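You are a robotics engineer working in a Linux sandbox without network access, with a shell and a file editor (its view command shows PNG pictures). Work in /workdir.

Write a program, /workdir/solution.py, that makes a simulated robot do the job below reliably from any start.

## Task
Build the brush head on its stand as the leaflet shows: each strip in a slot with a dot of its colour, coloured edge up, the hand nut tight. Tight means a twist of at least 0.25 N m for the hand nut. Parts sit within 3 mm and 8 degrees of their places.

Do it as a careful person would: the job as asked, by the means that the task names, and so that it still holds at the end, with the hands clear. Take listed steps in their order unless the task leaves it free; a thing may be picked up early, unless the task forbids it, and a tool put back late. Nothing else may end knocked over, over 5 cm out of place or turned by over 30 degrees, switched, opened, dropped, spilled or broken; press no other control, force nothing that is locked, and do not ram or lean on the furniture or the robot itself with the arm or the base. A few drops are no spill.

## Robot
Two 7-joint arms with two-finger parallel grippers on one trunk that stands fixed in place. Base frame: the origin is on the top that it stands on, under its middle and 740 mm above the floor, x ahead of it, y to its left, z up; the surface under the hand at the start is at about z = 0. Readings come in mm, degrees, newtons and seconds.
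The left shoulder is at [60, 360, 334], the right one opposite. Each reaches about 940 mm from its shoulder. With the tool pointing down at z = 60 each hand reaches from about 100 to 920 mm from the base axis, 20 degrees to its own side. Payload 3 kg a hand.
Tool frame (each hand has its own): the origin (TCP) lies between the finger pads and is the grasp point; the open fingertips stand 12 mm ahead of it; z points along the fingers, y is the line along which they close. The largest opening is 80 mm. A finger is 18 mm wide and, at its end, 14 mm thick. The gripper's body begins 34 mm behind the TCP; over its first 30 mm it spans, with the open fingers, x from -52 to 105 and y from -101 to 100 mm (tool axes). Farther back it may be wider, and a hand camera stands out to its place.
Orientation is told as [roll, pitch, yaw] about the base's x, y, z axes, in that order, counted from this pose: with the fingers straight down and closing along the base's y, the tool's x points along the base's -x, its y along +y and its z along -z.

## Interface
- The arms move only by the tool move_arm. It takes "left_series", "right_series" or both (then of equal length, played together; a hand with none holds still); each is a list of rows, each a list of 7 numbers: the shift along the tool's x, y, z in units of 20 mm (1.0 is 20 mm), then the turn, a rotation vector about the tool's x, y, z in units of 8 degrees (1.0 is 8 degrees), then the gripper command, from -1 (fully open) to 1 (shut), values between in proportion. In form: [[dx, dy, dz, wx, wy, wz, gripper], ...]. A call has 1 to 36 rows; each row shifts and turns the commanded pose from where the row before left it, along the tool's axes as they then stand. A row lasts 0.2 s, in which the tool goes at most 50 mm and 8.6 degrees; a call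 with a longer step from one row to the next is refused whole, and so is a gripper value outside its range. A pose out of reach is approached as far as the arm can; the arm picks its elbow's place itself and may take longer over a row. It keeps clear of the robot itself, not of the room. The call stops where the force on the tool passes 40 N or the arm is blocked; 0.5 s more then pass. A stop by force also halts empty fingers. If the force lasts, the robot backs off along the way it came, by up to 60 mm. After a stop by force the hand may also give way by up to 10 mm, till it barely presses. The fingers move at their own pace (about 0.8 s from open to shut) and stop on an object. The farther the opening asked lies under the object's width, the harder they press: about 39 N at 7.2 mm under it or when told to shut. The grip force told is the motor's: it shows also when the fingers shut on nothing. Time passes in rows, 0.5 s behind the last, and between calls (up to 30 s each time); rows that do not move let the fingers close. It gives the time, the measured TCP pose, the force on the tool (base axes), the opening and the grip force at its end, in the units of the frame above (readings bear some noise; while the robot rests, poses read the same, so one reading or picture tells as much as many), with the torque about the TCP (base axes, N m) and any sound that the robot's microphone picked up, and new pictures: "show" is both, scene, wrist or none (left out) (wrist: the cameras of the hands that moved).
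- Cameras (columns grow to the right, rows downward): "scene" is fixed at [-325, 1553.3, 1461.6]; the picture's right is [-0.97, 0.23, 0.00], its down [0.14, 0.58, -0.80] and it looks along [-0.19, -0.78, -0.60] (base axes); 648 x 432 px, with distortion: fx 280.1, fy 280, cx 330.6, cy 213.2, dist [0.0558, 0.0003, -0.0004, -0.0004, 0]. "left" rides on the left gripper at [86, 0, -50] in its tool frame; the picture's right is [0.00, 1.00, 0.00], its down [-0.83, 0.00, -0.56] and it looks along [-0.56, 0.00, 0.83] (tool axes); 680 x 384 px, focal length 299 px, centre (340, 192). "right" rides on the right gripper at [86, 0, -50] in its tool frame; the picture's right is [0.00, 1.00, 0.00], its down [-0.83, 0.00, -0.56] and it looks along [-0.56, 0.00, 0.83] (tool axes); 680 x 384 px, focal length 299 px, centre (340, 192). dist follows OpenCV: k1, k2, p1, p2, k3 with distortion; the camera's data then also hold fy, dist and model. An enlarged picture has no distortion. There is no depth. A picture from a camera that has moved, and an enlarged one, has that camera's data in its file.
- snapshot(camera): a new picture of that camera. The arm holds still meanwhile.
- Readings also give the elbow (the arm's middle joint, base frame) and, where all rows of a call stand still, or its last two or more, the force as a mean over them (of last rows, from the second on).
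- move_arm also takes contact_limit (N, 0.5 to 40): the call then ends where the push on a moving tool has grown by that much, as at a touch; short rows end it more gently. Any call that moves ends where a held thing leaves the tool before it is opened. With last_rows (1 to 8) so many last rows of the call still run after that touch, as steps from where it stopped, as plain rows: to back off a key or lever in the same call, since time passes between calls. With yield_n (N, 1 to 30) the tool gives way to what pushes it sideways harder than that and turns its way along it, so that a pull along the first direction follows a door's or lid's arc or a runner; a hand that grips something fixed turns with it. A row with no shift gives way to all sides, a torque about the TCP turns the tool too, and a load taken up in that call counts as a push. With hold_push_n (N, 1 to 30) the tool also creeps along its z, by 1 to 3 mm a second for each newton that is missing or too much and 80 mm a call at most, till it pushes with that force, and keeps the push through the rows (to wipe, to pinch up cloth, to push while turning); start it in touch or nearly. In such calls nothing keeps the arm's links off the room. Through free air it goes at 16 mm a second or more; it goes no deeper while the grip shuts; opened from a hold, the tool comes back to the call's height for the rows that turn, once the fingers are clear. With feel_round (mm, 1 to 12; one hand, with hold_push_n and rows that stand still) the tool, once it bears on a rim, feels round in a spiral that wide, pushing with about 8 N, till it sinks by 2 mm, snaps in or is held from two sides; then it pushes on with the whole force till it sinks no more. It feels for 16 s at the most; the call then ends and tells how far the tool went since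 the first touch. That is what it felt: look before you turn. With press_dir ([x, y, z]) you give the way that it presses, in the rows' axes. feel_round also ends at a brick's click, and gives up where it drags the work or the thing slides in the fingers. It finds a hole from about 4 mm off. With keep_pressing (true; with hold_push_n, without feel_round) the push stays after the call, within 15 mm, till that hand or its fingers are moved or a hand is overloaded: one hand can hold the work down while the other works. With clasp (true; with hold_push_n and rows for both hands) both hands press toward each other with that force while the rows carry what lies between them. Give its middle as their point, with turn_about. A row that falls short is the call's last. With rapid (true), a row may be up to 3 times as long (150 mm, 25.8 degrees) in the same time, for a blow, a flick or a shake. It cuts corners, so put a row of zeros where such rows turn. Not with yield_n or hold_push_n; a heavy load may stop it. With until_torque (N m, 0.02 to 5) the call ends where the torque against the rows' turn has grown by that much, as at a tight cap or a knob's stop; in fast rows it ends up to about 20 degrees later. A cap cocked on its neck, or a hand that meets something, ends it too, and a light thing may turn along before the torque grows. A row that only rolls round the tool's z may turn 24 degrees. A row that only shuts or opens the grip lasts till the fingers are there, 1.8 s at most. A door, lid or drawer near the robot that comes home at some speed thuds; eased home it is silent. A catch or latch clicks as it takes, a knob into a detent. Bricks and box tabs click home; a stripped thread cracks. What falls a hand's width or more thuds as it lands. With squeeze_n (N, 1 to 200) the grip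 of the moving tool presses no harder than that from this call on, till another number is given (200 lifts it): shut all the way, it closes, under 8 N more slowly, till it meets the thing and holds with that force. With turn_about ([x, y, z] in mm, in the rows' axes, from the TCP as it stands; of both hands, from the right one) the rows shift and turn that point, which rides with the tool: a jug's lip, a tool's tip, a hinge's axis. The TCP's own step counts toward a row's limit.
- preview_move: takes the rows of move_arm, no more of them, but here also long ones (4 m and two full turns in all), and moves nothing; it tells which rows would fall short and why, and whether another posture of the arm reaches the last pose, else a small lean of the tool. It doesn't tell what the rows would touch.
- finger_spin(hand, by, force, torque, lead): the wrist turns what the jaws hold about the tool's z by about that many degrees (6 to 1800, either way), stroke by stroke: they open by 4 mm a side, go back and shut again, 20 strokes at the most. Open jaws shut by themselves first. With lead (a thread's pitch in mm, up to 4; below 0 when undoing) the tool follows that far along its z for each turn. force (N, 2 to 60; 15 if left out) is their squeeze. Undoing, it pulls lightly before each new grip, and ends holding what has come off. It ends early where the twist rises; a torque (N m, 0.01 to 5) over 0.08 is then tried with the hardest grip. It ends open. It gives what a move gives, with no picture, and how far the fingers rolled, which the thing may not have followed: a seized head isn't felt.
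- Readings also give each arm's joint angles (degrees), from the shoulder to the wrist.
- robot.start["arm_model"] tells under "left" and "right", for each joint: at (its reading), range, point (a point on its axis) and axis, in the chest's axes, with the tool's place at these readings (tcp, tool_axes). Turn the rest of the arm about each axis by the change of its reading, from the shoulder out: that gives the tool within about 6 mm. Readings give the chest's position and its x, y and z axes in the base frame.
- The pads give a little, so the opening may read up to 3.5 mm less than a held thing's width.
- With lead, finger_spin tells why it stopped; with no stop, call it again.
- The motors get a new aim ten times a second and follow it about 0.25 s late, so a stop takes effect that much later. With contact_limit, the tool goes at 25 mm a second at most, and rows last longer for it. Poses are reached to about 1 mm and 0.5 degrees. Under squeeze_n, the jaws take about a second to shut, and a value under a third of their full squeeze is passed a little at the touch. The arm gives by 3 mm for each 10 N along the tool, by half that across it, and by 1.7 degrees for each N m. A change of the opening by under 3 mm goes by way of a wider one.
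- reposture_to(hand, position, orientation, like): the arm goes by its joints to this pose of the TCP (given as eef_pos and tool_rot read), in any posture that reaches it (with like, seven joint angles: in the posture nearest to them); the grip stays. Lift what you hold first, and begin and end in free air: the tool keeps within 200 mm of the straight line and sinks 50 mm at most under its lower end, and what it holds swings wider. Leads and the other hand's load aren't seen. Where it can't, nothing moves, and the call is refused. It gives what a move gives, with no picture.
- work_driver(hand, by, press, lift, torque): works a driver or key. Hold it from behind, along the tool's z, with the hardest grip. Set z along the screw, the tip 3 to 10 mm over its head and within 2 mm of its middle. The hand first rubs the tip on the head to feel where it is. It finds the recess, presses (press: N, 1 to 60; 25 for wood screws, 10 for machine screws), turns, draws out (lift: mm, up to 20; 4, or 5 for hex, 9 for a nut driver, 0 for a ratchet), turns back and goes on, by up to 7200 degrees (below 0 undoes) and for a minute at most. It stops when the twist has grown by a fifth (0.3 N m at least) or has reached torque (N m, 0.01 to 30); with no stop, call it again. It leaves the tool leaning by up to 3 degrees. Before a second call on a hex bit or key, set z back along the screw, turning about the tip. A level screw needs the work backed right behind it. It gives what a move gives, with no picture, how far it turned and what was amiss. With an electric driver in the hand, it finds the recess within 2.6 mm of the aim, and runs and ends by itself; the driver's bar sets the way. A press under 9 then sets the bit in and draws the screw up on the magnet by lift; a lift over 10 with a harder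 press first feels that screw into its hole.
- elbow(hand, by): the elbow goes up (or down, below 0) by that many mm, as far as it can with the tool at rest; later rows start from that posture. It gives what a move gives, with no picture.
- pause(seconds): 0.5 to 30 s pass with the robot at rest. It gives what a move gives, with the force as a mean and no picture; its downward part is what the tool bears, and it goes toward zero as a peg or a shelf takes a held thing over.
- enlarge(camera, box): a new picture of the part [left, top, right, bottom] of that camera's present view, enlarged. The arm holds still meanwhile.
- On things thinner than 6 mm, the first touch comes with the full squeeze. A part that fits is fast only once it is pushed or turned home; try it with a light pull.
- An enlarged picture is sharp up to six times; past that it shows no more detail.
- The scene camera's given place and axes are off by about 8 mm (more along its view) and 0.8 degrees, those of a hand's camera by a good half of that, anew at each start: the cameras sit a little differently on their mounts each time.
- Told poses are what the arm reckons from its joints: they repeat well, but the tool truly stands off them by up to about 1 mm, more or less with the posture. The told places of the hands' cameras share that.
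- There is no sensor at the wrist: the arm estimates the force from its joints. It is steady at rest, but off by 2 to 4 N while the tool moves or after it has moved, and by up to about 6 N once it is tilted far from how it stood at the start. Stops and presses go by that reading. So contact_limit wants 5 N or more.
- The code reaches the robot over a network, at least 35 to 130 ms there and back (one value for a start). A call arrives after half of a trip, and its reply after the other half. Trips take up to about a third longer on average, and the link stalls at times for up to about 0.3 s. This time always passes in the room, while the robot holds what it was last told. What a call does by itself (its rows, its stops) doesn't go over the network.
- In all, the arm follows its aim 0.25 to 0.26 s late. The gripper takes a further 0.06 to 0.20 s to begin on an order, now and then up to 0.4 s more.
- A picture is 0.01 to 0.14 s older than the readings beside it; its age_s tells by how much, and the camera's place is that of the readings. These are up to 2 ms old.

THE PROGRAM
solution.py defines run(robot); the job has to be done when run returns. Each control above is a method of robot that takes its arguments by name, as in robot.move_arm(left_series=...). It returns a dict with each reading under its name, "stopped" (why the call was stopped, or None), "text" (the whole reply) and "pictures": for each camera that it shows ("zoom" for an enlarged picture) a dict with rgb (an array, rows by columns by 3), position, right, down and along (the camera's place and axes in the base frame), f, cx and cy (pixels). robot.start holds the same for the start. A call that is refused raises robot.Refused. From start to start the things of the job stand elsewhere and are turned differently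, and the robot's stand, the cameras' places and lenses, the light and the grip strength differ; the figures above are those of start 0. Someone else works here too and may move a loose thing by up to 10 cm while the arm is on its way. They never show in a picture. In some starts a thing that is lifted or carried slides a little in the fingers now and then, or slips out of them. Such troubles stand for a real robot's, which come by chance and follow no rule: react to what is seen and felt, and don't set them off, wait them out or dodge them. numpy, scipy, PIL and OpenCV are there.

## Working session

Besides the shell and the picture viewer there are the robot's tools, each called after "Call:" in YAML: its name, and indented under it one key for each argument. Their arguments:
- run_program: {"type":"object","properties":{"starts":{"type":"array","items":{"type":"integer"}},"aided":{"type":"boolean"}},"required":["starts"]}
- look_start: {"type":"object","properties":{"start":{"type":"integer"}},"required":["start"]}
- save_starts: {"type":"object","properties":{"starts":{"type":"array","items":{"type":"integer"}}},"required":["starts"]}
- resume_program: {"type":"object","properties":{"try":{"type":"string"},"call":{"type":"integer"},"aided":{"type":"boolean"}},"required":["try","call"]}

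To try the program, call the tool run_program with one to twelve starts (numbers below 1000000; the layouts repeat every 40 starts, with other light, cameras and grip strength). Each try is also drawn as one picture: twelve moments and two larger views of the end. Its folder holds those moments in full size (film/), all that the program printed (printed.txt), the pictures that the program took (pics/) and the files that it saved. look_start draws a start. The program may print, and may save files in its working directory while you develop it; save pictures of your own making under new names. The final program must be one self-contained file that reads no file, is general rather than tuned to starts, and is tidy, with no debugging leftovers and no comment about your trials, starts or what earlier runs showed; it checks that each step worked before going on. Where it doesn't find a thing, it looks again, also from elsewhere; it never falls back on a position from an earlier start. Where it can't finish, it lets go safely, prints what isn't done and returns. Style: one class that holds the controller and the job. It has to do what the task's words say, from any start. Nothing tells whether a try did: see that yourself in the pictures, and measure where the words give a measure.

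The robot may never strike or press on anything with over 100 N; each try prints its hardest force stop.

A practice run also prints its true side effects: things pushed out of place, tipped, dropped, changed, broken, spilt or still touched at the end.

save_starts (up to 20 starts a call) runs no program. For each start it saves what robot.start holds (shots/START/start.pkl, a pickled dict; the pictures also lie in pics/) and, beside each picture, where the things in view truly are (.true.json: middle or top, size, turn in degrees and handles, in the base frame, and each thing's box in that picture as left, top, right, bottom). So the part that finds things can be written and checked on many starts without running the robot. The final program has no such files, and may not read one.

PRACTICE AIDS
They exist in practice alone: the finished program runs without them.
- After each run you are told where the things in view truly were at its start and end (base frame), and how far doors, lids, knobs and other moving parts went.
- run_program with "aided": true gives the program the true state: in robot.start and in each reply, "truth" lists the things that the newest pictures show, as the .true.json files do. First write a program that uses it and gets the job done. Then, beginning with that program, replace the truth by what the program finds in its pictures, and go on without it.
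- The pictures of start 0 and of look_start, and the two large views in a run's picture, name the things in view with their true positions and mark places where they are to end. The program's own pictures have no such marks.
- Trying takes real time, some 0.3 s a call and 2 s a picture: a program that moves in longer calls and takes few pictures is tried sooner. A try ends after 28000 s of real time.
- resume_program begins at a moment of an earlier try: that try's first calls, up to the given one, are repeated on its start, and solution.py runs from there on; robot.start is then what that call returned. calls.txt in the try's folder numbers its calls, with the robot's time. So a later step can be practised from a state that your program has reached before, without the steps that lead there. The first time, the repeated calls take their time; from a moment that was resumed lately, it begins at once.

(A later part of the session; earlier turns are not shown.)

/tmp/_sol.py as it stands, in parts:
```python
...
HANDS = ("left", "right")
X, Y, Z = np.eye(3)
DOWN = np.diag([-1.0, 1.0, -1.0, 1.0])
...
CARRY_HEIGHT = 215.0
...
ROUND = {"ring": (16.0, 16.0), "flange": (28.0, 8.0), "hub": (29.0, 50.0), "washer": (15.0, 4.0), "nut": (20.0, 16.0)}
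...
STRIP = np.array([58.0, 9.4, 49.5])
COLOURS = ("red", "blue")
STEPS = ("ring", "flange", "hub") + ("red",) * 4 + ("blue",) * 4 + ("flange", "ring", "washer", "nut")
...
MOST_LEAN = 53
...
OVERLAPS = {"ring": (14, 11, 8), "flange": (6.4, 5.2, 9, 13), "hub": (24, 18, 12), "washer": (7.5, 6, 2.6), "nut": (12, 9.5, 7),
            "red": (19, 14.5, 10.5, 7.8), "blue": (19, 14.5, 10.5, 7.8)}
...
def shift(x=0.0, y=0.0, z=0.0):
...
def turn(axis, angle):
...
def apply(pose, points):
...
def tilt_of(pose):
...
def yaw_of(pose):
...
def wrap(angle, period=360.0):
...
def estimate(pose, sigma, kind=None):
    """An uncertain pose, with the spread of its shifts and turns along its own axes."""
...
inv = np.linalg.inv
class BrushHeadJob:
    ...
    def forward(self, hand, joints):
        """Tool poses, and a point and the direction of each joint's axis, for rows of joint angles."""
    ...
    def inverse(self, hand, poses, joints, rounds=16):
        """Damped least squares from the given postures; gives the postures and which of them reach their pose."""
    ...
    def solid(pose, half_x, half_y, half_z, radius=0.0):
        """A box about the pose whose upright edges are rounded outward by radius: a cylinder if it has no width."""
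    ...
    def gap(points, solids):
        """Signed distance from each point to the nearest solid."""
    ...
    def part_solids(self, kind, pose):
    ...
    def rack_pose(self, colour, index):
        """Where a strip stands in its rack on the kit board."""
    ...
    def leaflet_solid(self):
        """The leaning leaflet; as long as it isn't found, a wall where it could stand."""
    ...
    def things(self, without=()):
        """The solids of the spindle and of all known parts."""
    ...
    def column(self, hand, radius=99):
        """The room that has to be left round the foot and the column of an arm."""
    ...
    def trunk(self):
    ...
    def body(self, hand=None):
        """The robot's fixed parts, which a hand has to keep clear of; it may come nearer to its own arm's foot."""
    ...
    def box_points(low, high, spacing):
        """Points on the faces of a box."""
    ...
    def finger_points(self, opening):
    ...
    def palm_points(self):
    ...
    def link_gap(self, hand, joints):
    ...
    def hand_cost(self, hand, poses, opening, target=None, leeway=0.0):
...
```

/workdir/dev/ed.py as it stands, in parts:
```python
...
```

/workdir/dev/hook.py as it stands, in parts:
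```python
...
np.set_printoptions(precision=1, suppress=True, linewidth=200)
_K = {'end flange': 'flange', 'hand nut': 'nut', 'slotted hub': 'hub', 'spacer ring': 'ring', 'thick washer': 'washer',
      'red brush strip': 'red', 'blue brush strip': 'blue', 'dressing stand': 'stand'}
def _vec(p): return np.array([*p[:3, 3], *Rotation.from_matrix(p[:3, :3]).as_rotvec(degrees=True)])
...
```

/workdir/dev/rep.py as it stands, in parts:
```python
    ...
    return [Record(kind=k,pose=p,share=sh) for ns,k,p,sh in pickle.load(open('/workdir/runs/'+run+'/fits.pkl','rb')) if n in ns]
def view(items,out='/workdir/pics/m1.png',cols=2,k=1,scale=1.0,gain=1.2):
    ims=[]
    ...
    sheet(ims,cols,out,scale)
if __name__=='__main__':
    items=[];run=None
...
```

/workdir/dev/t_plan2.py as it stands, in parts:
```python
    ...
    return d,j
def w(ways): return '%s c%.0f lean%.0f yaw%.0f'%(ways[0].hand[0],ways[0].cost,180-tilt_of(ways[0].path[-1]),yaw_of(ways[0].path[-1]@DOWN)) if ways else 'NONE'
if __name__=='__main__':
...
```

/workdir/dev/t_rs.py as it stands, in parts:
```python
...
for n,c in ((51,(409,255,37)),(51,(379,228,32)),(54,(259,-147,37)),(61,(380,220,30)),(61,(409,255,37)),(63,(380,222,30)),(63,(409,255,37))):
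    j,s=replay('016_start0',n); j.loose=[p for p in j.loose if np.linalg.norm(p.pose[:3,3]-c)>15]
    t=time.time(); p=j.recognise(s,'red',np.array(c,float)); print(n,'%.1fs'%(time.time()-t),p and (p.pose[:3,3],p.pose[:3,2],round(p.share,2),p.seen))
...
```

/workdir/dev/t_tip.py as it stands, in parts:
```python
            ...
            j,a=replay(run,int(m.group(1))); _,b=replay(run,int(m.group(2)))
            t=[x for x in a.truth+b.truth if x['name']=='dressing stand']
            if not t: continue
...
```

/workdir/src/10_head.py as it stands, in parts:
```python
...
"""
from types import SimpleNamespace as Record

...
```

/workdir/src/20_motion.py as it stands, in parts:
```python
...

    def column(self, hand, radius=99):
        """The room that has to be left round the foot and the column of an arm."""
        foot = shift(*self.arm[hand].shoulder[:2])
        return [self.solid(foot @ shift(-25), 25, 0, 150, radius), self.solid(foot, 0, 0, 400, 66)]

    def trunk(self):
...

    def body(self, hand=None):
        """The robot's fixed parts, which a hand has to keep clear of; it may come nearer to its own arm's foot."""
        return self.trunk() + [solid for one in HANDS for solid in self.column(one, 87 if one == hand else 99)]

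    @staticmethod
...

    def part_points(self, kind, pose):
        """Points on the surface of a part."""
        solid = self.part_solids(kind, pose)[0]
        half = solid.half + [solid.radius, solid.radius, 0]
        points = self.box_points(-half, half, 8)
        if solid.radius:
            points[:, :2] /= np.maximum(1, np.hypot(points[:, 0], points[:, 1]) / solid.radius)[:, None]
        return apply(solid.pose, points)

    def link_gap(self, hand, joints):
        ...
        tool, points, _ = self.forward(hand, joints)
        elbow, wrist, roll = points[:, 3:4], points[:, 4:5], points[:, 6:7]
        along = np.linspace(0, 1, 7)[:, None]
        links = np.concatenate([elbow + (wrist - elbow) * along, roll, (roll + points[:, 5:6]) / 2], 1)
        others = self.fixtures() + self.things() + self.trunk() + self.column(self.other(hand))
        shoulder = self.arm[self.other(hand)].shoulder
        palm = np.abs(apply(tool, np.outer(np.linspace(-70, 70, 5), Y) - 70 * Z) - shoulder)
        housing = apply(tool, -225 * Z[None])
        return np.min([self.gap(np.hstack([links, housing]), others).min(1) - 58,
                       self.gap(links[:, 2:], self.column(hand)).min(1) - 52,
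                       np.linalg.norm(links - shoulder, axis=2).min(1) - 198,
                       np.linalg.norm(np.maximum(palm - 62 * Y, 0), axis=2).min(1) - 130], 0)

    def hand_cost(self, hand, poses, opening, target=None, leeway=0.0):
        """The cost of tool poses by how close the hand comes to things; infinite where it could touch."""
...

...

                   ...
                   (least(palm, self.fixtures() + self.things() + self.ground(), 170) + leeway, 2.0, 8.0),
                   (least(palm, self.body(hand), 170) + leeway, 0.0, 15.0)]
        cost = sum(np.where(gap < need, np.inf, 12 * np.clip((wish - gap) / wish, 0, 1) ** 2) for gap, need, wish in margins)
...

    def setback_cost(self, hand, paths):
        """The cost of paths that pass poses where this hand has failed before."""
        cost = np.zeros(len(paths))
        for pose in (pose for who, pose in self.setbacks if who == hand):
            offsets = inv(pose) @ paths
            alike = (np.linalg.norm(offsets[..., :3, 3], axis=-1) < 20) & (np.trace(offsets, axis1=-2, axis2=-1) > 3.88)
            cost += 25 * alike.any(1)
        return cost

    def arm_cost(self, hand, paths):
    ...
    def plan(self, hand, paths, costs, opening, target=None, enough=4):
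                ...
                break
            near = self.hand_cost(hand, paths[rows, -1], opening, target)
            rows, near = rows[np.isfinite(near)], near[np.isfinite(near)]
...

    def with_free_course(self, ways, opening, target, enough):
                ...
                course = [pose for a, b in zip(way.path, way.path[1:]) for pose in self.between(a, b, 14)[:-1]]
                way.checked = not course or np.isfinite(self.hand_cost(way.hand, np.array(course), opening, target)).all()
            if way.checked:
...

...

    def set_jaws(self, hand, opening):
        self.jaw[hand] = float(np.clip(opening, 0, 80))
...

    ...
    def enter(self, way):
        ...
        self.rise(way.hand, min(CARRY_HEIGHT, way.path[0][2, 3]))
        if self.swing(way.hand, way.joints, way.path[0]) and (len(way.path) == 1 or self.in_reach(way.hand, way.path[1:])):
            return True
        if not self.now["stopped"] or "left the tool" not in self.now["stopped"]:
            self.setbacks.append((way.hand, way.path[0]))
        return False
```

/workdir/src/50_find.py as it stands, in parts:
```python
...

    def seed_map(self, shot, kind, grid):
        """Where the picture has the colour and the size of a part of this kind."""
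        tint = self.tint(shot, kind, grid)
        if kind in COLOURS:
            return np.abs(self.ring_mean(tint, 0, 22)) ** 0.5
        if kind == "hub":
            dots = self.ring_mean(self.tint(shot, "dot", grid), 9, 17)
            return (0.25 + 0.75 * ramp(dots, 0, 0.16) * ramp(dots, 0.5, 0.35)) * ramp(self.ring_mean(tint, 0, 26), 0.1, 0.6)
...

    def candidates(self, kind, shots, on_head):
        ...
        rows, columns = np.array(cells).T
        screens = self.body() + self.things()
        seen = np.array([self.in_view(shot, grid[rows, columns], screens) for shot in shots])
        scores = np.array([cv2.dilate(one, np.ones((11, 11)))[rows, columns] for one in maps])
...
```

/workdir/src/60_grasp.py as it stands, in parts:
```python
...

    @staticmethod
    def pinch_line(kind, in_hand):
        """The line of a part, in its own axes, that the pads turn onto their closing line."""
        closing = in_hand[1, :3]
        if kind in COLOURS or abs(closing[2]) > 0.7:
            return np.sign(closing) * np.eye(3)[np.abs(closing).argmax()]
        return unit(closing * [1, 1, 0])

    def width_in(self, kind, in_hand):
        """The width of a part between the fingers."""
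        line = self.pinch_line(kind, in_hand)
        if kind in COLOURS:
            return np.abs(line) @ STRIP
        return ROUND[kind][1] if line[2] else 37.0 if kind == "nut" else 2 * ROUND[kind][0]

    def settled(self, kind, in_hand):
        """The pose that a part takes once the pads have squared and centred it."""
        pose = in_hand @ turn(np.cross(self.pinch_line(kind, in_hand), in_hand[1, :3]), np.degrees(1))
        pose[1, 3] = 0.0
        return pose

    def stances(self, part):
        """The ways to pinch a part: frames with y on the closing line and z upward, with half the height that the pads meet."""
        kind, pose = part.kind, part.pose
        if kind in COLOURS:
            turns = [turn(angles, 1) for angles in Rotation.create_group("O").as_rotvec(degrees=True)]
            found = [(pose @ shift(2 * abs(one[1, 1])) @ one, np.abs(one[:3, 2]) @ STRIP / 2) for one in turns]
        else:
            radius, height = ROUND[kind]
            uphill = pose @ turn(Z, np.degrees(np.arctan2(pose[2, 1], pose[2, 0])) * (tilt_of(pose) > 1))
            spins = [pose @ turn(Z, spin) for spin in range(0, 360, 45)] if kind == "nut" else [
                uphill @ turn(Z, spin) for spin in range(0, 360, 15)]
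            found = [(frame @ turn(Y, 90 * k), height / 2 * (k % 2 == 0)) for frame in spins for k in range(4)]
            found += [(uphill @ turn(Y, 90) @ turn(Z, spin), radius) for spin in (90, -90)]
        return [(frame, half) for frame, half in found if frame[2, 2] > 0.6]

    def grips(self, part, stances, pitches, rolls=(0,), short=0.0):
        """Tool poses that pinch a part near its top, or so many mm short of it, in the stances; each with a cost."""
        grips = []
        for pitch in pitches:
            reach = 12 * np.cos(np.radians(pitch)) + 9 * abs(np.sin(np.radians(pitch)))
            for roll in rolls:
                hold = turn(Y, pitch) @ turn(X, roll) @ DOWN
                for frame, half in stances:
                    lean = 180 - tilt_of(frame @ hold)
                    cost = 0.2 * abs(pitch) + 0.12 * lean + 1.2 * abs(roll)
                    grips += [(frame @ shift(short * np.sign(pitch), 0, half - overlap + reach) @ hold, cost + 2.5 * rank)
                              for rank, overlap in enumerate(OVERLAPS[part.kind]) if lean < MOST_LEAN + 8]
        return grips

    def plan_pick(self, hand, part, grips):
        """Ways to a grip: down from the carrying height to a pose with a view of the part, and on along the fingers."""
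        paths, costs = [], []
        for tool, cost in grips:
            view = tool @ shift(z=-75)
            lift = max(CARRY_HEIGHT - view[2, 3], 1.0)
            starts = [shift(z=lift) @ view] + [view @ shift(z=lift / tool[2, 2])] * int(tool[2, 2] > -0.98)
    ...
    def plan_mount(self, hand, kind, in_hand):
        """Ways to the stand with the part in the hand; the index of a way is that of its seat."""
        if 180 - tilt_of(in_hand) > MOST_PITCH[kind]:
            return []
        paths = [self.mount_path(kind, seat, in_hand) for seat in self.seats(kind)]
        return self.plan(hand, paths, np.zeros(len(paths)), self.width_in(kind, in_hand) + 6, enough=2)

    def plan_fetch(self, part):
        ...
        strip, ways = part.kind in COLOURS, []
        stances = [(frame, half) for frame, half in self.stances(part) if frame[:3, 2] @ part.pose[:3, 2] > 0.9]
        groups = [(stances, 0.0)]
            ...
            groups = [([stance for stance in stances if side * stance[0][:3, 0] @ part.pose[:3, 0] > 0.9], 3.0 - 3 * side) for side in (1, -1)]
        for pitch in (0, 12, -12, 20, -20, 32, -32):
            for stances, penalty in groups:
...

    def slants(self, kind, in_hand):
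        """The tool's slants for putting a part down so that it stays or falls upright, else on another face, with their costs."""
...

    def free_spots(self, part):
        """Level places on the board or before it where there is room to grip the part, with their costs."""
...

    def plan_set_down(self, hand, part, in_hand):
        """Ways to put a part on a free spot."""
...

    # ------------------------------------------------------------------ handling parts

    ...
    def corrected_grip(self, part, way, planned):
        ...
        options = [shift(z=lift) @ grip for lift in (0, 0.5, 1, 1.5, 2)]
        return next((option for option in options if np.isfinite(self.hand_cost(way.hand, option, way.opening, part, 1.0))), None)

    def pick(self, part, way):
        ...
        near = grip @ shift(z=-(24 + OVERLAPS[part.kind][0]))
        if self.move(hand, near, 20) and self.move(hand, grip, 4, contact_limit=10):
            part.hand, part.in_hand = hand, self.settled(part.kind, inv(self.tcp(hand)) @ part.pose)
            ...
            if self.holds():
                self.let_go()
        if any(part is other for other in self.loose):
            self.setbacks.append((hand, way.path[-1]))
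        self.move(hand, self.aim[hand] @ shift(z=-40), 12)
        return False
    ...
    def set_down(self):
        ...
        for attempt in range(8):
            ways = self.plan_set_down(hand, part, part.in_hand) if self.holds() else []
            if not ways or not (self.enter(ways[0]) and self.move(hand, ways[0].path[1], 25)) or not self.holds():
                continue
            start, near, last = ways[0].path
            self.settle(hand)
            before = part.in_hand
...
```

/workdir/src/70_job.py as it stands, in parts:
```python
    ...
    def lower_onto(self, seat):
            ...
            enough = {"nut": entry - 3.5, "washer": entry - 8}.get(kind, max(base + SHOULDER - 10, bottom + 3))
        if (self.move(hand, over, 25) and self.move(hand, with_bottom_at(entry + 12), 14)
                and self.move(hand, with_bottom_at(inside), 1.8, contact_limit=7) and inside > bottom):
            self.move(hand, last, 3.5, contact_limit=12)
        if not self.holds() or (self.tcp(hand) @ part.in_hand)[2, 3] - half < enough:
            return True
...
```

```bash
cd /workdir/dev; cp -r ../src /tmp/src_020; python3 - <<'E'
from ed import sub
sub(20,'''    def column(self, hand, radius=99):
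        """The room that has to be left round the foot and the column of an arm."""
        foot = shift(*self.arm[hand].shoulder[:2])
        return [self.solid(foot @ shift(-25), 25, 0, 150, radius), self.solid(foot, 0, 0, 400, 66)]
''','''    def column(self, hand):
        """The room that has to be left round the foot and the column of an arm."""
        foot = shift(*self.arm[hand].shoulder[:2])
        return [self.solid(foot @ shift(-25), 25, 0, 104, 101.5), self.solid(foot @ shift(-25), 25, 0, 152, 95),
                self.solid(foot, 0, 0, 400, 66)]
''')
sub(20,'''    def body(self, hand=None):
        """The robot's fixed parts, which a hand has to keep clear of; it may come nearer to its own arm's foot."""
        return self.trunk() + [solid for one in HANDS for solid in self.column(one, 87 if one == hand else 99)]
''','''    def body(self):
        """The robot's fixed parts."""
        return self.trunk() + self.column("left") + self.column("right")
''')
sub(20,'''        housing = apply(tool, -225 * Z[None])
        return np.min([self.gap(np.hstack([links, housing]), others).min(1) - 58,
''','''        housing = apply(tool, np.array([[0, 0, -150.0], [0, 0, -225], [44, 0, -207]]))
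        return np.min([self.gap(np.hstack([links[:, :7], housing]), others).min(1) - 58,
''')
sub(20,'''    def hand_cost(self, hand, poses, opening,''','''    def hand_cost(self, poses, opening,''')
sub(20,'''(least(palm, self.body(hand), 170) + leeway, 0.0, 15.0)]''','''(least(np.hstack([palm, fingers[:, ::3]]), self.body(), 170) + leeway, 0.0, 15.0)]''')
sub(20,'''self.hand_cost(hand, paths[rows, -1], opening, target)''','''self.hand_cost(paths[rows, -1], opening, target)''')
sub(20,'''self.hand_cost(way.hand, np.array(course), opening, target)''','''self.hand_cost(np.array(course), opening, target)''')
sub(60,'''self.hand_cost(way.hand, option, way.opening, part, 1.0)''','''self.hand_cost(option, way.opening, part, 1.0)''')
sub(20,'''        """The cost of paths that pass poses where this hand has failed before."""
        cost = np.zeros(len(paths))
        for pose in (pose for who, pose in self.setbacks if who == hand):
            offsets = inv(pose) @ paths
            alike = (np.linalg.norm(offsets[..., :3, 3], axis=-1) < 20) & (np.trace(offsets, axis1=-2, axis2=-1) > 3.88)
            cost += 25 * alike.any(1)
        return cost
''','''        """The cost of paths that pass near poses where this hand has failed; infinite where it has failed twice."""
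        near, same = np.zeros((2, len(paths)))
        for pose in (pose for who, pose in self.setbacks if who == hand):
            offsets = inv(pose) @ paths
            apart, likeness = np.linalg.norm(offsets[..., :3, 3], axis=-1), np.trace(offsets, axis1=-2, axis2=-1)
            near += ((apart < 20) & (likeness > 3.88)).any(1)
            same += ((apart < 5) & (likeness > 3.98)).any(1)
        return np.where(same < 2, 20 * near, np.inf)
''')
sub(20,'''        if self.swing(way.hand, way.joints, way.path[0]) and (len(way.path) == 1 or self.in_reach(way.hand, way.path[1:])):
            return True
        if not self.now["stopped"] or "left the tool" not in self.now["stopped"]:
            self.setbacks.append((way.hand, way.path[0]))
        return False
''','''        if not self.swing(way.hand, way.joints, way.path[0]):
            if "left the tool" not in (self.now["stopped"] or ""):
                self.setbacks.append((way.hand, way.path[0]))
            return False
        if len(way.path) > 1 and not self.in_reach(way.hand, way.path[1:]):
            self.setbacks += [(way.hand, way.path[-1])] * 2
            return False
        return True
''')
sub(20,'''    def set_jaws(self, hand, opening):''','''    def home_in(self, hand, target, step, **options):
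        """Like move, but makes up for how far the tool stands off its commanded place."""
        self.aim[hand] = shift(*self.tcp(hand)[:3, 3] - self.aim[hand][:3, 3]) @ self.aim[hand]
        return self.move(hand, target, step, **options)

    def set_jaws(self, hand, opening):''')
sub(70,'''        if (self.move(hand, over, 25) and self.move(hand, with_bottom_at(entry + 12), 14)
                and self.move(hand, with_bottom_at(inside), 1.8, contact_limit=7) and inside > bottom):
''','''        if (self.move(hand, over, 25) and self.move(hand, with_bottom_at(entry + 12), 14)
                and self.home_in(hand, with_bottom_at(entry + 6), 3) and self.home_in(hand, with_bottom_at(entry + 3), 3)
                and self.home_in(hand, with_bottom_at(inside), 1.8, contact_limit=7) and inside > bottom):
''')
sub(60,'''self.move(hand, near, 20) and self.move(hand, grip, 4, contact_limit=10)''','''self.move(hand, near, 20) and self.home_in(hand, grip, 4, contact_limit=10)''')
E
cat > t_own.py <<'E'
from t_ko import *
for h,why,P,q,j in rows:
    j.board=None
    pts=apply(P,np.vstack([j.palm_points(),j.finger_points(45)]))
    g=j.gap(pts,j.body()).min()
    if 'body' in why and g>1:
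        qq,ok=j.inverse(h,P[None],q[None].copy(),40); j.fixtures=lambda:[]
        print(h,why[-12:],'handgap %.0f'%g,'link %.0f'%j.link_gap(h,qq)[0],ok[0],np.round(qq[0]).astype(int),'lean%.0f'%(180-tilt_of(P)),np.round(P[:3,3]))
E
python3 t_own.py | awk 'NR%2' | head -40
```

```text
right robot's body handgap 1 link 52 True [  58   48   21  104   37   26 -128] lean32 [162. 288.  15.]
left robot's body handgap 36 link 55 False [  -5   11   26  173  -43   26 -162] lean26 [213. 285.  20.]
left robot's body handgap 35 link 56 False [  -1   11   19  173  -27   22 -180] lean26 [211. 287.  15.]
left robot's body handgap 44 link 55 False [ -52   11   30  173  -43   23 -155] lean23 [234. 403.  21.]
left robot's body handgap 40 link 55 False [ -31    9   13  173  -18   22 -174] lean26 [225. 401.  19.]
left robot's body handgap 35 link 57 False [ -69   14   28  173  -43   24 -174] lean25 [204. 445.  14.]
left robot's body handgap 34 link 56 False [ -74   12   20  173  -31   23 -183] lean27 [174. 478.  14.]
right robot's body handgap 1 link 15 True [  61   47   31  108   98   -7 -149] lean31 [128. 255.  19.]
right robot's body handgap 2 link 76 True [ 77  41  -1 113  98  40   8] lean50 [137. 257.  26.]
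right robot's body handgap 1 link 66 True [ 78  41   2 113 109  31  29] lean47 [141. 253.  14.]
left robot's body handgap 30 link 54 False [  -5    9   21  173  -32   30 -164] lean31 [212. 315.  25.]
left robot's body handgap 39 link 55 False [ -47   10   25  173  -33   25 -163] lean26 [224. 405.  20.]
left robot's body handgap 34 link 54 False [ -47    8   20  173  -41   31 -157] lean30 [206. 442.  28.]
left robot's body handgap 46 link 54 False [ -52    9   18  173  -23   22 -172] lean24 [217. 448.  22.]
left robot's body handgap 40 link 53 False [  40    7   12  173  -19   27 -182] lean28 [162. 223.  28.]
left robot's body handgap 21 link 56 False [  27   11   12  173  -14   26 -176] lean32 [166. 263.  16.]
left robot's body handgap 36 link 54 False [  44    8   -1  173   -2   25 -192] lean29 [181. 249.  23.]
left robot's body handgap 16 link 55 False [ -26   11   17  173  -21   30 -173] lean34 [197. 374.  19.]
```

```bash
cd /workdir/dev; python3 - <<'E'
from t_ko import *
j=rows[0][4]; q=np.array([[0,-20,0,140,0,60,40.]]); t,p,a=j.forward('left',q); print(apply(inv(t[0]),p[0])); print(j.arm['left'].low,j.arm['left'].high)
from ed import sub
sub(20,'''        elbow, wrist, roll = points[:, 3:4], points[:, 4:5], points[:, 6:7]
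        along = np.linspace(0, 1, 7)[:, None]
        links = np.concatenate([elbow + (wrist - elbow) * along, roll, (roll + points[:, 5:6]) / 2], 1)
''','''        elbow, wrist = points[:, 3:4], points[:, 4:5]
        housing = apply(tool, np.outer([-150, -225], Z))
        links = np.hstack([elbow + (wrist - elbow) * np.linspace(0, 1, 7)[:, None], housing, (wrist + housing[:, 1:]) / 2])
''')
sub(20,'''        housing = apply(tool, np.array([[0, 0, -150.0], [0, 0, -225], [44, 0, -207]]))
        return np.min([self.gap(np.hstack([links[:, :7], housing]), others).min(1) - 58,
''','''        return np.min([self.gap(links, others).min(1) - 58,
''')
sub(20,'''np.linalg.norm(links - shoulder, axis=2).min(1) - 198,''','''np.linalg.norm(np.hstack([links[:, :7], points[:, 6:]]) - shoulder, axis=2).min(1) - 198,''')
E
```

```text
[[ 330.33  277.22   -2.42]
 [ 330.33  277.22   -2.42]
 [ 413.12  346.71 -299.44]
 [ 353.72  296.9  -327.59]
 [  67.37   56.52 -207.03]
 [  67.37   56.52 -207.03]
 [  -0.02   -0.01 -100.  ]]
[-164.  -99. -164.    6. -164.  -33. -209.] [164.  99. 164. 174. 164. 179. 119.]
```

```bash
cd /workdir/dev; python3 - <<'E'
from ed import sub
import re
s=open('/workdir/src/60_grasp.py').read()
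a=s.index('    def stances(self, part):'); b=s.index('    def plan_pick(self')
s=s[:a]+'''    def stances(self, part):
        """The ways to pinch a part: frames with y on the closing line and z upward.

        With each come half the height and half the width of the patch on which the pads can take hold.
        """
        kind, pose = part.kind, part.pose
        if kind in COLOURS:
            turns = [turn(angles, 1) for angles in Rotation.create_group("O").as_rotvec(degrees=True)]
            found = [(pose @ shift(2 * abs(one[1, 1])) @ one, np.abs(one[:3, 2]) @ STRIP / 2,
                      max(np.abs(one[:3, 0]) @ STRIP / 2 - 10, 2)) for one in turns]
        else:
            radius, height = ROUND[kind]
            uphill = pose @ turn(Z, np.degrees(np.arctan2(pose[2, 1], pose[2, 0])) * (tilt_of(pose) > 1))
            spins = [pose @ turn(Z, spin) for spin in range(0, 360, 45)] if kind == "nut" else [
                uphill @ turn(Z, spin) for spin in range(0, 360, 15)]
            found = [(frame @ turn(Y, 90 * k), *((0, height / 2) if k % 2 else (height / 2, radius / 3)))
                     for frame in spins for k in range(4)]
            found += [(uphill @ turn(Y, 90) @ turn(Z, spin), radius, radius / 3) for spin in (90, -90)]
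        return [stance for stance in found if stance[0][2, 2] > 0.6]

    def grips(self, part, stances, pitches, rolls=(0,), short=0.0):
        """Tool poses that pinch a part near its top, or so many mm short of it, in the stances; each with a cost."""
        pad, grips = self.box_points((-9, 0, -10), (9, 0, 12), 2), []
        for pitch, roll, (rank, overlap) in product(pitches, rolls, enumerate(OVERLAPS[part.kind])):
            reach = 12 * np.cos(np.radians(pitch)) + 9 * abs(np.sin(np.radians(pitch)))
            hold = shift(short * np.sign(pitch), 0, reach - overlap) @ turn(Y, pitch) @ turn(X, roll) @ DOWN
            aside, _, up = apply(hold, pad).T
            for frame, half_height, half_width in stances:
                lean = 180 - tilt_of(frame @ hold)
                if lean < MOST_LEAN + 8 and np.abs(aside[up < -1]).min() < half_width:
                    grips.append((frame @ shift(z=half_height) @ hold,
                                  0.2 * abs(pitch) + 0.12 * lean + 1.2 * abs(roll) + 2.5 * rank + 0.3 * short))
        return grips

'''+s[b:]
a=s.index('    def slants(self'); b=s.index('    def free_spots(self')
s=s[:a]+'''    @staticmethod
    def awkwardness(kind, up):
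        """A cost for the further grips that a part needs when it rests with this direction of its own upward."""
        if kind in COLOURS:
            return (22, 40, 0 if up[2] > 0 else 60)[np.abs(up).argmax()]
        return 22 if abs(up[2]) < 0.7 else 44 * (up[2] < 0 and kind in ("hub", "nut"))

    def rests(self, kind, in_hand):
        """The ways to put a part down at the origin: the tool's pose, the pose that the part falls into, and a cost."""
        line = self.pinch_line(kind, in_hand)
        across = np.cross(line, X if line[2] else Z)
        hand = np.vstack([self.finger_points(0), self.palm_points() + 1.5 * Z])
        rests = []
        for up in (across, -across, np.cross(line, across), np.cross(across, line)):
            if kind in COLOURS:
                spare = 15 if up[1] else 4
            else:
                spare = 42 if line[2] or (up[2] and kind != "hub") else 20 * abs(up[2])
            x, _, z = in_hand[:3, :3] @ up
            pitch = np.degrees(np.arctan2(x, -z))
            for lean in np.unique(np.array([-1, -0.7, -0.35, 0, 0.35, 0.7, 1] if spare > 15 else [-1, 0, 1]) * spare):
                if abs(wrap(pitch + lean)) <= MOST_LEAN:
                    tool, rest = turn(Y, pitch + lean) @ DOWN, turn(Y, pitch) @ DOWN @ in_hand
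                    tool = shift(*-(tool @ in_hand)[:3, 3], ) @ shift(z=0.3 + self.drop_of(kind, tool @ in_hand)) @ tool
                    rest[:3, 3] = self.drop_of(kind, rest) * Z
                    fall = max(1.6 - apply(tool, hand)[:, 2].min(), 0)
                    if fall < (2 if spare == 4 else 10):
                        rests.append((shift(z=fall) @ tool, rest, self.awkwardness(kind, up) + fall
                                      + abs(lean) * (1.5 if spare == 4 else 0.35) + 0.1 * abs(wrap(pitch + lean))))
        return rests

'''.replace("3], )","3])")+s[b:]
a=s.index('    def plan_set_down(self'); b=s.index('    # ------------------------------------------------------------------ handling parts')
s=s[:a]+'''    def plan_set_down(self, hand, part, in_hand, enough=1):
        """Ways to put a part on a free spot; each tells how the part will rest there."""
        options, spots = [], self.free_spots(part)
        for (tool, rest, price), yaw in product(self.rests(part.kind, in_hand), range(0, 360, 30)):
            last = turn(Z, yaw) @ tool
            near, lift = shift(z=55) @ last, CARRY_HEIGHT - 55 - last[2, 3]
            for start in [shift(z=lift) @ near] + [near @ shift(z=lift / last[2, 2])] * int(last[2, 2] > -0.98):
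                options += [(shift(*spot) @ np.array([start, near, last]), cost + price, shift(*spot) @ turn(Z, yaw) @ rest)
                            for spot, cost in spots]
        if not options:
            return []
        paths, costs, rests = zip(*options)
        ways = self.plan(hand, paths, costs, min(self.width_in(part.kind, in_hand) + 11, 80), part, enough)
        for way in ways:
            way.rest = rests[way.index]
        return ways

    def plan_shift(self, part, worst=np.inf):
        """Ways to pick the part up with any grip from which it can be set down for less than the worst cost."""
        kind, ways, prices = part.kind, [], {}
        rolls = (0, 8, -8) if kind in COLOURS + ("ring",) else (0,)
        pitches = [side * pitch for pitch in (0, 15, 27, 38, 46, 52) for side in (1, -1)][1:]
        for short in (0, 6, 11, 15, 18):
            groups = {}
            for tool, cost in self.grips(part, self.stances(part), pitches[short > 0:], rolls, short):
                in_hand = self.settled(kind, inv(tool) @ part.pose)
                key = (*np.round(in_hand[:3, 3]), *np.round(10 * in_hand[:3, 2 * (kind in ROUND):3]).ravel())
                if key not in prices:
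                    prices[key] = min((price for _, _, price in self.rests(kind, in_hand)), default=np.inf)
                if prices[key] < worst:
                    groups.setdefault(self.width_in(kind, in_hand), []).append((tool, cost + prices[key]))
            for way in (way for grips in groups.values() for hand in HANDS for way in self.plan_pick(hand, part, grips)):
                for put in self.plan_set_down(way.hand, part, self.settled(kind, way.in_hand)):
                    worst = min(worst, self.awkwardness(kind, put.rest[2, :3]) + 18)
                    way.cost += put.cost
                    ways.append(way)
            if ways and worst < 20:
                break
        return sorted(ways, key=lambda way: way.cost)

    def leads_on(self, kind, rest):
        """Whether a part that rests so could be fetched, or at least be turned further toward upright."""
        part = estimate(rest, np.ones(6), kind)
        return bool(self.plan_fetch(part) or self.plan_shift(part, self.awkwardness(kind, rest[2, :3])))

    def choose_set_down(self, part):
        """The cheapest way to put the held part down so that the next grip leads on; else the cheapest, else None."""
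        ways, tried = self.plan_set_down(part.hand, part, part.in_hand, 24), []
        for way in ways:
            if len(tried) < 10 and not any(np.allclose(way.rest, rest, atol=0.1) for rest in tried):
                tried.append(way.rest)
                if self.leads_on(part.kind, way.rest):
                    return way
        return ways[0] if ways else None

'''+s[b:]
open('/workdir/src/60_grasp.py','w').write(s)
sub(10,'from types import','from itertools import product\nfrom types import')
sub(60,'''        stances = [(frame, half) for frame, half in self.stances(part) if frame[:3, 2] @ part.pose[:3, 2] > 0.9]''','''        stances = [stance for stance in self.stances(part) if stance[0][:3, 2] @ part.pose[:3, 2] > 0.9]''')
sub(60,'for pitch in (0, 12, -12, 20, -20, 32, -32):','for pitch in (0, 6, -6, 12, -12, 20, -20, 32, -32):')
sub(60,'''            ways = self.plan_set_down(hand, part, part.in_hand) if self.holds() else []
            if not ways or not (self.enter(ways[0]) and self.move(hand, ways[0].path[1], 25)) or not self.holds():
                continue
            start, near, last = ways[0].path
''','''            way = self.choose_set_down(part) if self.holds() else None
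            if way is None:
                break
            if not (self.enter(way) and self.move(hand, way.path[1], 25) and self.holds()):
                continue
            start, near, last = way.path
''')
sub(60,'''                self.let_go()
                self.move(hand, self.aim[hand] @ shift(z=-35), 8)
''','''                self.let_go()
                self.setbacks.append((hand, last))
                self.move(hand, self.aim[hand] @ shift(z=-35), 8)
''')
E
cat > t_land.py <<'E'
from rep import *
def w(ways): return '%s c%.0f lean%.0f yaw%.0f'%(ways[0].hand[0],ways[0].cost,180-tilt_of(ways[0].path[-1]),yaw_of(ways[0].path[-1]@DOWN)) if ways else 'NONE'
def chain(j,p,verbose=True,most=5):
    """offline rehearsal of the regrips"""
    out=[]; j.loose.append(p); j.setbacks=[]; j.held=None; res='LOOP'
    for k in range(most):
        t=time.time(); a=j.plan_fetch(p)
        if a: out.append('FETCH '+w(a)); res='ok%d'%k; break
        b=j.plan_shift(p); t1=time.time()-t
        if not b:
            d=j.plan_drag(p) if hasattr(j,'plan_drag') else []
            if d: p.pose=shift(*d[0].pull)@p.pose; out.append('drag %s %s'%(w(d),np.round(d[0].pull))); continue
            out.append('NOSHIFT %.0fs'%t1); res='STUCK'; break
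        p.hand=b[0].hand; p.in_hand=j.settled(p.kind,b[0].in_hand); j.held=p; t=time.time()
        s=j.choose_set_down(p); j.held=None; j.setbacks.append((s.hand,s.path[-1]))
        p.pose=s.rest; out.append('%s (%.0fs) -> %s up%s lean%.0f (%.0fs)'%(w(b),t1,np.round(s.rest[:3,3]).astype(int),np.round(s.rest[2,:3]).astype(int),180-tilt_of(s.path[-1]),time.time()-t))
    j.loose=[o for o in j.loose if o is not p]
    return res,out
if __name__=='__main__':
    j,s=replay('020_start23',142); j.loose=[p for p in j.loose if p.kind!='blue']
    for yaw in (-30,60,150):
      for roll in (90,-90):
        p=estimate(shift(340,150,16.7)@turn(Z,yaw)@turn(X,roll),np.ones(6),'blue'); print(yaw,roll,*chain(j,p),flush=True)
E
time python3 t_land.py
```

```text
-30 90 ok1 ['l c60 lean52 yaw-120 (2s) -> [380 151  37] up[0 0 1] lean34 (5s)', 'FETCH l c27 lean12 yaw-90']
-30 -90 ok2 ['l c93 lean46 yaw-30 (11s) -> [380 151  41] up[1 0 0] lean44 (2s)', 'r c36 lean38 yaw90 (3s) -> [300 151  37] up[0 0 1] lean52 (6s)', 'FETCH l c42 lean13 yaw-0']
60 90 ok1 ['l c60 lean46 yaw-30 (5s) -> [380 151  37] up[0 0 1] lean40 (5s)', 'FETCH l c27 lean12 yaw-90']
60 -90 ok1 ['r c65 lean46 yaw150 (5s) -> [380 151  37] up[0 0 1] lean40 (6s)', 'FETCH l c34 lean20 yaw90']
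150 90 ok2 ['l c93 lean46 yaw-30 (11s) -> [380 151  41] up[-1  0  0] lean44 (2s)', 'r c36 lean38 yaw90 (3s) -> [300 151  37] up[0 0 1] lean52 (5s)', 'FETCH l c26 lean20 yaw180']
150 -90 ok1 ['l c60 lean52 yaw-120 (2s) -> [380 151  37] up[0 0 1] lean34 (6s)', 'FETCH l c34 lean20 yaw90']
real	1m51.686s
user	1m49.791s
sys	0m0.373s
```

```bash
cd /workdir/dev; cat > t_all.py <<'E'
from t_land import *
import json
def stands():
    out={}
    for n in range(40):
        T=[]
        for f in glob.glob(f'/workdir/shots/{n}/pics/*.true.json'):
            d=json.load(open(f)); T+=d if isinstance(d,list) else d.get('things',d)
        c=lambda name:[t['centre'] for t in T if t['name']==name]
        if c('dressing stand'): S=c('dressing stand')[0][:2]
        elif c('thick washer'): S=np.add(c('thick washer')[0][:2],(115,-45))
        else:
            b=c('blue brush strip'); r=c('red brush strip'); x=min(p[0] for p in b+r)
            S=(x+47 if x in (318,268) else 365 if (x-318)%44==0 else 315, b[0][1]+160 if b else r[0][1]-160)
        L=c('leaflet'); out[n]=(tuple(int(round(v)) for v in S), None if not L else tuple(int(round(v)) for v in np.subtract(L[0][:2],S)))
    return out
def synth(S,dx=135,dy=0):
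    j,s=replay('020_start23',142); j.held=None; j.built=[]; j.setbacks=[]; j.parked={'left','right'}
    j.stand=estimate(shift(*S,12),np.ones(6),'stand'); j.board=shift(S[0]-25,S[1]); j.leaflet=shift(S[0]+dx,S[1]+dy)
    j.loose=[estimate(j.rack_pose(c,i),np.ones(6),c) for c in COLOURS for i in range(4)]
    j.builders=[h for h in HANDS if j.plan_mount(h,'ring',DOWN)]
    return j
if __name__=='__main__':
  if len(sys.argv)==1: print(stands())
  for a in sys.argv[1:]:
    S=tuple(map(int,a.split(','))); j=synth(S[:2],*S[2:]); print('==',S,j.builders)
    j.built=j.finished_head()[:3]
    for k in STEPS[3:11]:
        t=time.time(); p,a=j.choose(k); print(k,np.round(p.pose[:2,3]),w(a),'%.1fs'%(time.time()-t),end=' | ')
        if not a:
            j.forget(p); print(*chain(j,p),end=' | '); a=j.plan_fetch(p)
        if a: m=j.plan_mount(a[0].hand,k,j.settled(k,a[0].in_hand)); print(w(m),np.round(j.seats(k)[m[0].index][:2,3]-S[:2])); p.pose=j.seats(k)[m[0].index]
        else: print('FAIL'); p.pose=j.seats(k)[0]
        j.forget(p); j.built.append(p)
E
python3 t_all.py; (python3 t_all.py 365,395,130,0 > /tmp/a.txt &  python3 t_all.py 365,495,130,0 > /tmp/b.txt; wait); cat /tmp/a.txt /tmp/b.txt
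```

```text
{0: ((365, 95), (231, 43)), 1: ((365, 95), (234, 58)), 2: ((365, 45), (246, 39)), 3: ((365, 195), (239, -18)), 4: ((365, 95), (232, 105)), 5: ((365, 45), (245, 0)), 6: ((365, 95), (245, 0)), 7: ((365, 95), (241, -34)), 8: ((365, 95), (245, 68)), 9: ((315, 145), (230, -13)), 10: ((365, 45), None), 11: ((365, 195), (238, 41)), 12: ((365, 95), None), 13: ((365, 195), (236, -37)), 14: ((365, 95), (245, 3)), 15: ((365, 95), (243, 41)), 16: ((365, 95), (246, 24)), 17: ((365, 95), (248, 20)), 18: ((365, 45), None), 19: ((365, 45), (243, -2)), 20: ((365, 95), (238, 73)), 21: ((365, 95), (238, -55)), 22: ((365, 95), (245, 0)), 23: ((365, 395), None), 24: ((315, 45), None), 25: ((365, 95), (240, -26)), 26: ((365, 95), (245, 0)), 27: ((365, 145), (245, 0)), 28: ((365, 145), (232, 3)), 29: ((315, 145), (239, -15)), 30: ((365, 45), (246, -2)), 31: ((365, 95), (226, -4)), 32: ((365, 195), (238, -12)), 33: ((365, 95), (230, -17)), 34: ((365, 45), None), 35: ((365, 95), (223, 17)), 36: ((365, 95), (240, -8)), 37: ((365, 95), None), 38: ((365, 95), (248, 0)), 39: ((365, 495), None)}
== (365, 395, 130, 0) ['left']
red [318. 555.] l c10 lean0 yaw-90 0.4s | l c3 lean0 yaw0 [47.  0.]
red [362. 555.] l c10 lean0 yaw-90 0.3s | l c8 lean0 yaw90 [ 0. 47.]
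red [406. 555.] l c11 lean0 yaw-90 0.3s | l c11 lean0 yaw-90 [  0. -47.]
red [450. 555.] l c32 lean22 yaw-90 3.9s | l c6 lean20 yaw180 [-47.   0.]
blue [318. 235.] r c9 lean0 yaw-90 0.4s | r c4 lean0 yaw-135 [-33. -33.]
blue [362. 235.] l c12 lean6 yaw-90 0.6s | l c1 lean6 yaw45 [33. 33.]
blue [406. 235.] l c5 lean0 yaw-90 0.3s | l c4 lean0 yaw-45 [ 33. -33.]
blue [450. 235.] NONE 4.1s | ok1 ['l c7 lean0 yaw0 (8s) -> [252 635  37] up[0 0 1] lean0 (7s)', 'FETCH l c41 lean12 yaw30'] | l c20 lean12 yaw135 [-33.  33.]
== (365, 495, 130, 0) ['left']
red [318. 655.] l c1 lean0 yaw-90 0.3s | l c1 lean0 yaw0 [47.  0.]
red [362. 655.] l c2 lean0 yaw-90 0.3s | l c2 lean0 yaw90 [ 0. 47.]
red [406. 655.] l c8 lean0 yaw-90 0.3s | l c8 lean0 yaw-90 [  0. -47.]
red [450. 655.] l c28 lean16 yaw-90 3.4s | l c7 lean12 yaw180 [-47.   0.]
blue [318. 335.] l c23 lean21 yaw-90 5.1s | l c0 lean20 yaw45 [33. 33.]
blue [362. 335.] l c14 lean12 yaw-90 1.3s | l c1 lean12 yaw-45 [ 33. -33.]
blue [406. 335.] l c15 lean6 yaw-90 0.6s | l c9 lean6 yaw135 [-33.  33.]
blue [450. 335.] l c33 lean8 yaw-90 4.1s | l c10 lean6 yaw-135 [-33. -33.]
```

```bash
cd /workdir/dev; python3 - <<'E'
from ed import sub
sub(60,'''        """Ways to the stand with the part in the hand; the index of a way is that of its seat."""''','''        """Ways to the stand with the part in the hand, the cramped near slots first; a way's index is that of its seat."""''')
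sub(60,'''        paths = [self.mount_path(kind, seat, in_hand) for seat in self.seats(kind)]
        return self.plan(hand, paths, np.zeros(len(paths)), self.width_in(kind, in_hand) + 6, enough=2)
''','''        seats = self.seats(kind)
        paths, depths = [self.mount_path(kind, seat, in_hand) for seat in seats], np.array(seats)[:, 0, 3]
        return self.plan(hand, paths, 0.2 * (depths - depths.min()), self.width_in(kind, in_hand) + 6, enough=2)
''')
# ---- vision
sub(50,'''    def seed_map(self, shot, kind, grid):
        """Where the picture has the colour and the size of a part of this kind."""
        tint = self.tint(shot, kind, grid)
        if kind in COLOURS:
            return np.abs(self.ring_mean(tint, 0, 22)) ** 0.5
        if kind == "hub":
''','''    def unexplained(self, shot, points):
        """Which points show in the picture neither on a known part nor on the leaflet or the fingers."""
        solids = self.things() + self.finger_solids(shot)
        if self.leaflet is not None:
            solids.append(self.solid(self.leaflet @ turn(Y, 27) @ shift(z=155), 0, 216, 150))
        mask = np.ones(shot.image.shape[:2], np.float32)
        for solid in solids:
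            corners = self.surface_points(solid, 1.5)
            corners = corners[apply(inv(self.camera(shot)), corners)[:, 2] > 20]
            if len(corners):
                cv2.fillConvexPoly(mask, cv2.convexHull(self.project(shot, corners).astype(np.int32)), 0)
        pixels = self.project(shot, points.reshape(-1, 3)).astype(np.float32).reshape(len(points), -1, 2)
        return cv2.remap(mask, pixels[..., 0], pixels[..., 1], cv2.INTER_NEAREST)

    def seed_map(self, shot, kind, grid):
        """Where the picture has the colour and the size of an unknown part of this kind; a strip also shows by its holder."""
        unknown = self.unexplained(shot, grid)
        tint = self.tint(shot, kind, grid) * unknown
        if kind in COLOURS:
            holder = self.ring_mean(self.tint(shot, "ring", grid) * unknown, 0, 16)
            return np.maximum(np.abs(self.ring_mean(tint, 0, 22)) ** 0.5, 0.8 * holder)
        if kind == "hub":
''')
sub(20,'''    def part_points(self, kind, pose):
        """Points on the surface of a part."""
        solid = self.part_solids(kind, pose)[0]
        half = solid.half + [solid.radius, solid.radius, 0]
        points = self.box_points(-half, half, 8)
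        if solid.radius:
            points[:, :2] /= np.maximum(1, np.hypot(points[:, 0], points[:, 1]) / solid.radius)[:, None]
        return apply(solid.pose, points)
''','''    def surface_points(self, solid, margin=0.0):
        """Points on the surface of a box or a cylinder, or so far outside it."""
        half = solid.half + [solid.radius, solid.radius, 0] + margin
        points = self.box_points(-half, half, 8)
        if solid.radius:
            points[:, :2] /= np.maximum(1, np.hypot(points[:, 0], points[:, 1]) / half[0])[:, None]
        return apply(solid.pose, points)

    def part_points(self, kind, pose):
        return self.surface_points(self.part_solids(kind, pose)[0])
''')
sub(50,'''        screens = self.body() + self.things()
''','''        screens = self.body() + self.things() + [self.leaflet_solid()] * (self.leaflet is not None and not on_head)
''')
E
cat > t_lost.py <<'E'
from rep import *
for run,kind,ns in (('020_start1','red',(46,50,52)),('020_start23','blue',(137,)),('020_start38','blue',(92,94)),('016_start0','red',(49,50,53)),('018_start14','red',(50,))):
    shots=[]
    for n in ns:
        j,s=replay(run,n)
        if s.f>310: continue
        j.learn_wood(s); shots.append(s); t=time.time()
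        for head in (False,True):
            c=sorted(j.candidates(kind,[s],head),key=lambda c:-c[0]); print(run,n,head,[(round(float(a),2),*np.round(p[:2]).astype(int).tolist()) for a,p in c[:7]],'%.1f'%(time.time()-t))
    c=sorted(j.candidates(kind,shots,False),key=lambda c:-c[0]); print('  all',[(round(float(a),2),*np.round(p[:2]).astype(int).tolist()) for a,p in c[:7]])
E
python3 t_lost.py
```

```text
020_start1 46 False [(0.49, 448, 608), (0.44, 58, 6), (0.37, 352, 336), (0.31, 456, 482), (0.31, 550, 476), (0.22, 314, 86)] 0.3
020_start1 46 True [(0.21, 318, 138)] 0.6
020_start1 50 False [(0.53, 46, 36), (0.49, 488, 606), (0.48, 498, 548), (0.43, 286, 608), (0.38, 358, 332), (0.14, 310, 102)] 0.3
020_start1 50 True [] 0.5
020_start1 52 False [(0.47, 350, 588), (0.37, 348, 334), (0.19, 596, 470)] 0.2
020_start1 52 True [] 0.5
  all [(0.53, 42, 38), (0.49, 358, 332), (0.46, 286, 608), (0.42, 448, 608), (0.3, 350, 588), (0.27, 486, 606), (0.24, 498, 548)]
020_start23 137 False [(0.62, 310, 68)] 0.2
020_start23 137 True [] 0.4
  all [(0.62, 310, 68)]
020_start38 92 False [(0.63, 488, 74), (0.52, 50, -10), (0.21, 422, 114), (0.18, 310, 70), (0.18, 344, 40), (0.18, 390, 40), (0.17, 422, 68)] 0.2
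020_start38 92 True [(0.48, 446, 84)] 0.5
020_start38 94 False [(0.64, 494, 72), (0.22, 406, 74), (0.2, 578, 462), (0.15, 422, 128), (0.15, 370, 40), (0.15, 476, -304)] 0.2
020_start38 94 True [(0.19, 438, 70)] 0.5
  all [(0.76, 494, 72), (0.52, 48, -12), (0.24, 406, 74), (0.23, 420, 114), (0.21, 312, 70), (0.21, 344, 40), (0.2, 390, 40)]Traceback (most recent call last):
  File "/workdir/dev/t_lost.py", line 10, in <module>
    c=sorted(j.candidates(kind,shots,False),key=lambda c:-c[0]); print('  all',[(round(float(a),2),*np.round(p[:2]).astype(int).tolist()) for a,p in c[:7]])
             ~~~~~~~~~~~~^^^^^^^^^^^^^^^^^^
  File "/tmp/_sol.py", line 934, in candidates
    cells = self.peaks(np.max(maps, 0), 0.2, 16, 60)
                       ~~~~~~^^^^^^^^^
    return _wrapreduction(a, np.maximum, 'max', axis, None, out,
                          keepdims=keepdims, initial=initial, where=where)
    return ufunc.reduce(obj, axis, dtype, out, **passkwargs)
           ~~~~~~~~~~~~^^^^^^^^^^^^^^^^^^^^^^^^^^^^^^^^^^^^^
ValueError: zero-size array to reduction operation maximum which has no identity
```

```bash
cd /workdir/dev; python3 - <<'E'
from rep import *
ims=[]
for run,n in (('020_start1',50),('020_start38',92),('020_start1',5),('020_start1',6),('020_start1',11),('020_start1',12)):
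    j,s=replay(run,n); im=np.clip(s.image*1.2,0,255).astype(np.uint8).copy()
    for so in j.trunk()[1:]+j.column('left')[:1]:
        P=apply(so.pose@shift(z=-so.pose[2,3]),j.polygon(so.radius,40)+[so.half[0],0,0]); 
        for p in j.project(s,P): cv2.circle(im,tuple(p.astype(int)),1,(255,0,0),-1)
    ims.append(im)
sheet(ims,2,'/workdir/pics/m1.png',1)
E
```

```text
(no output)
```

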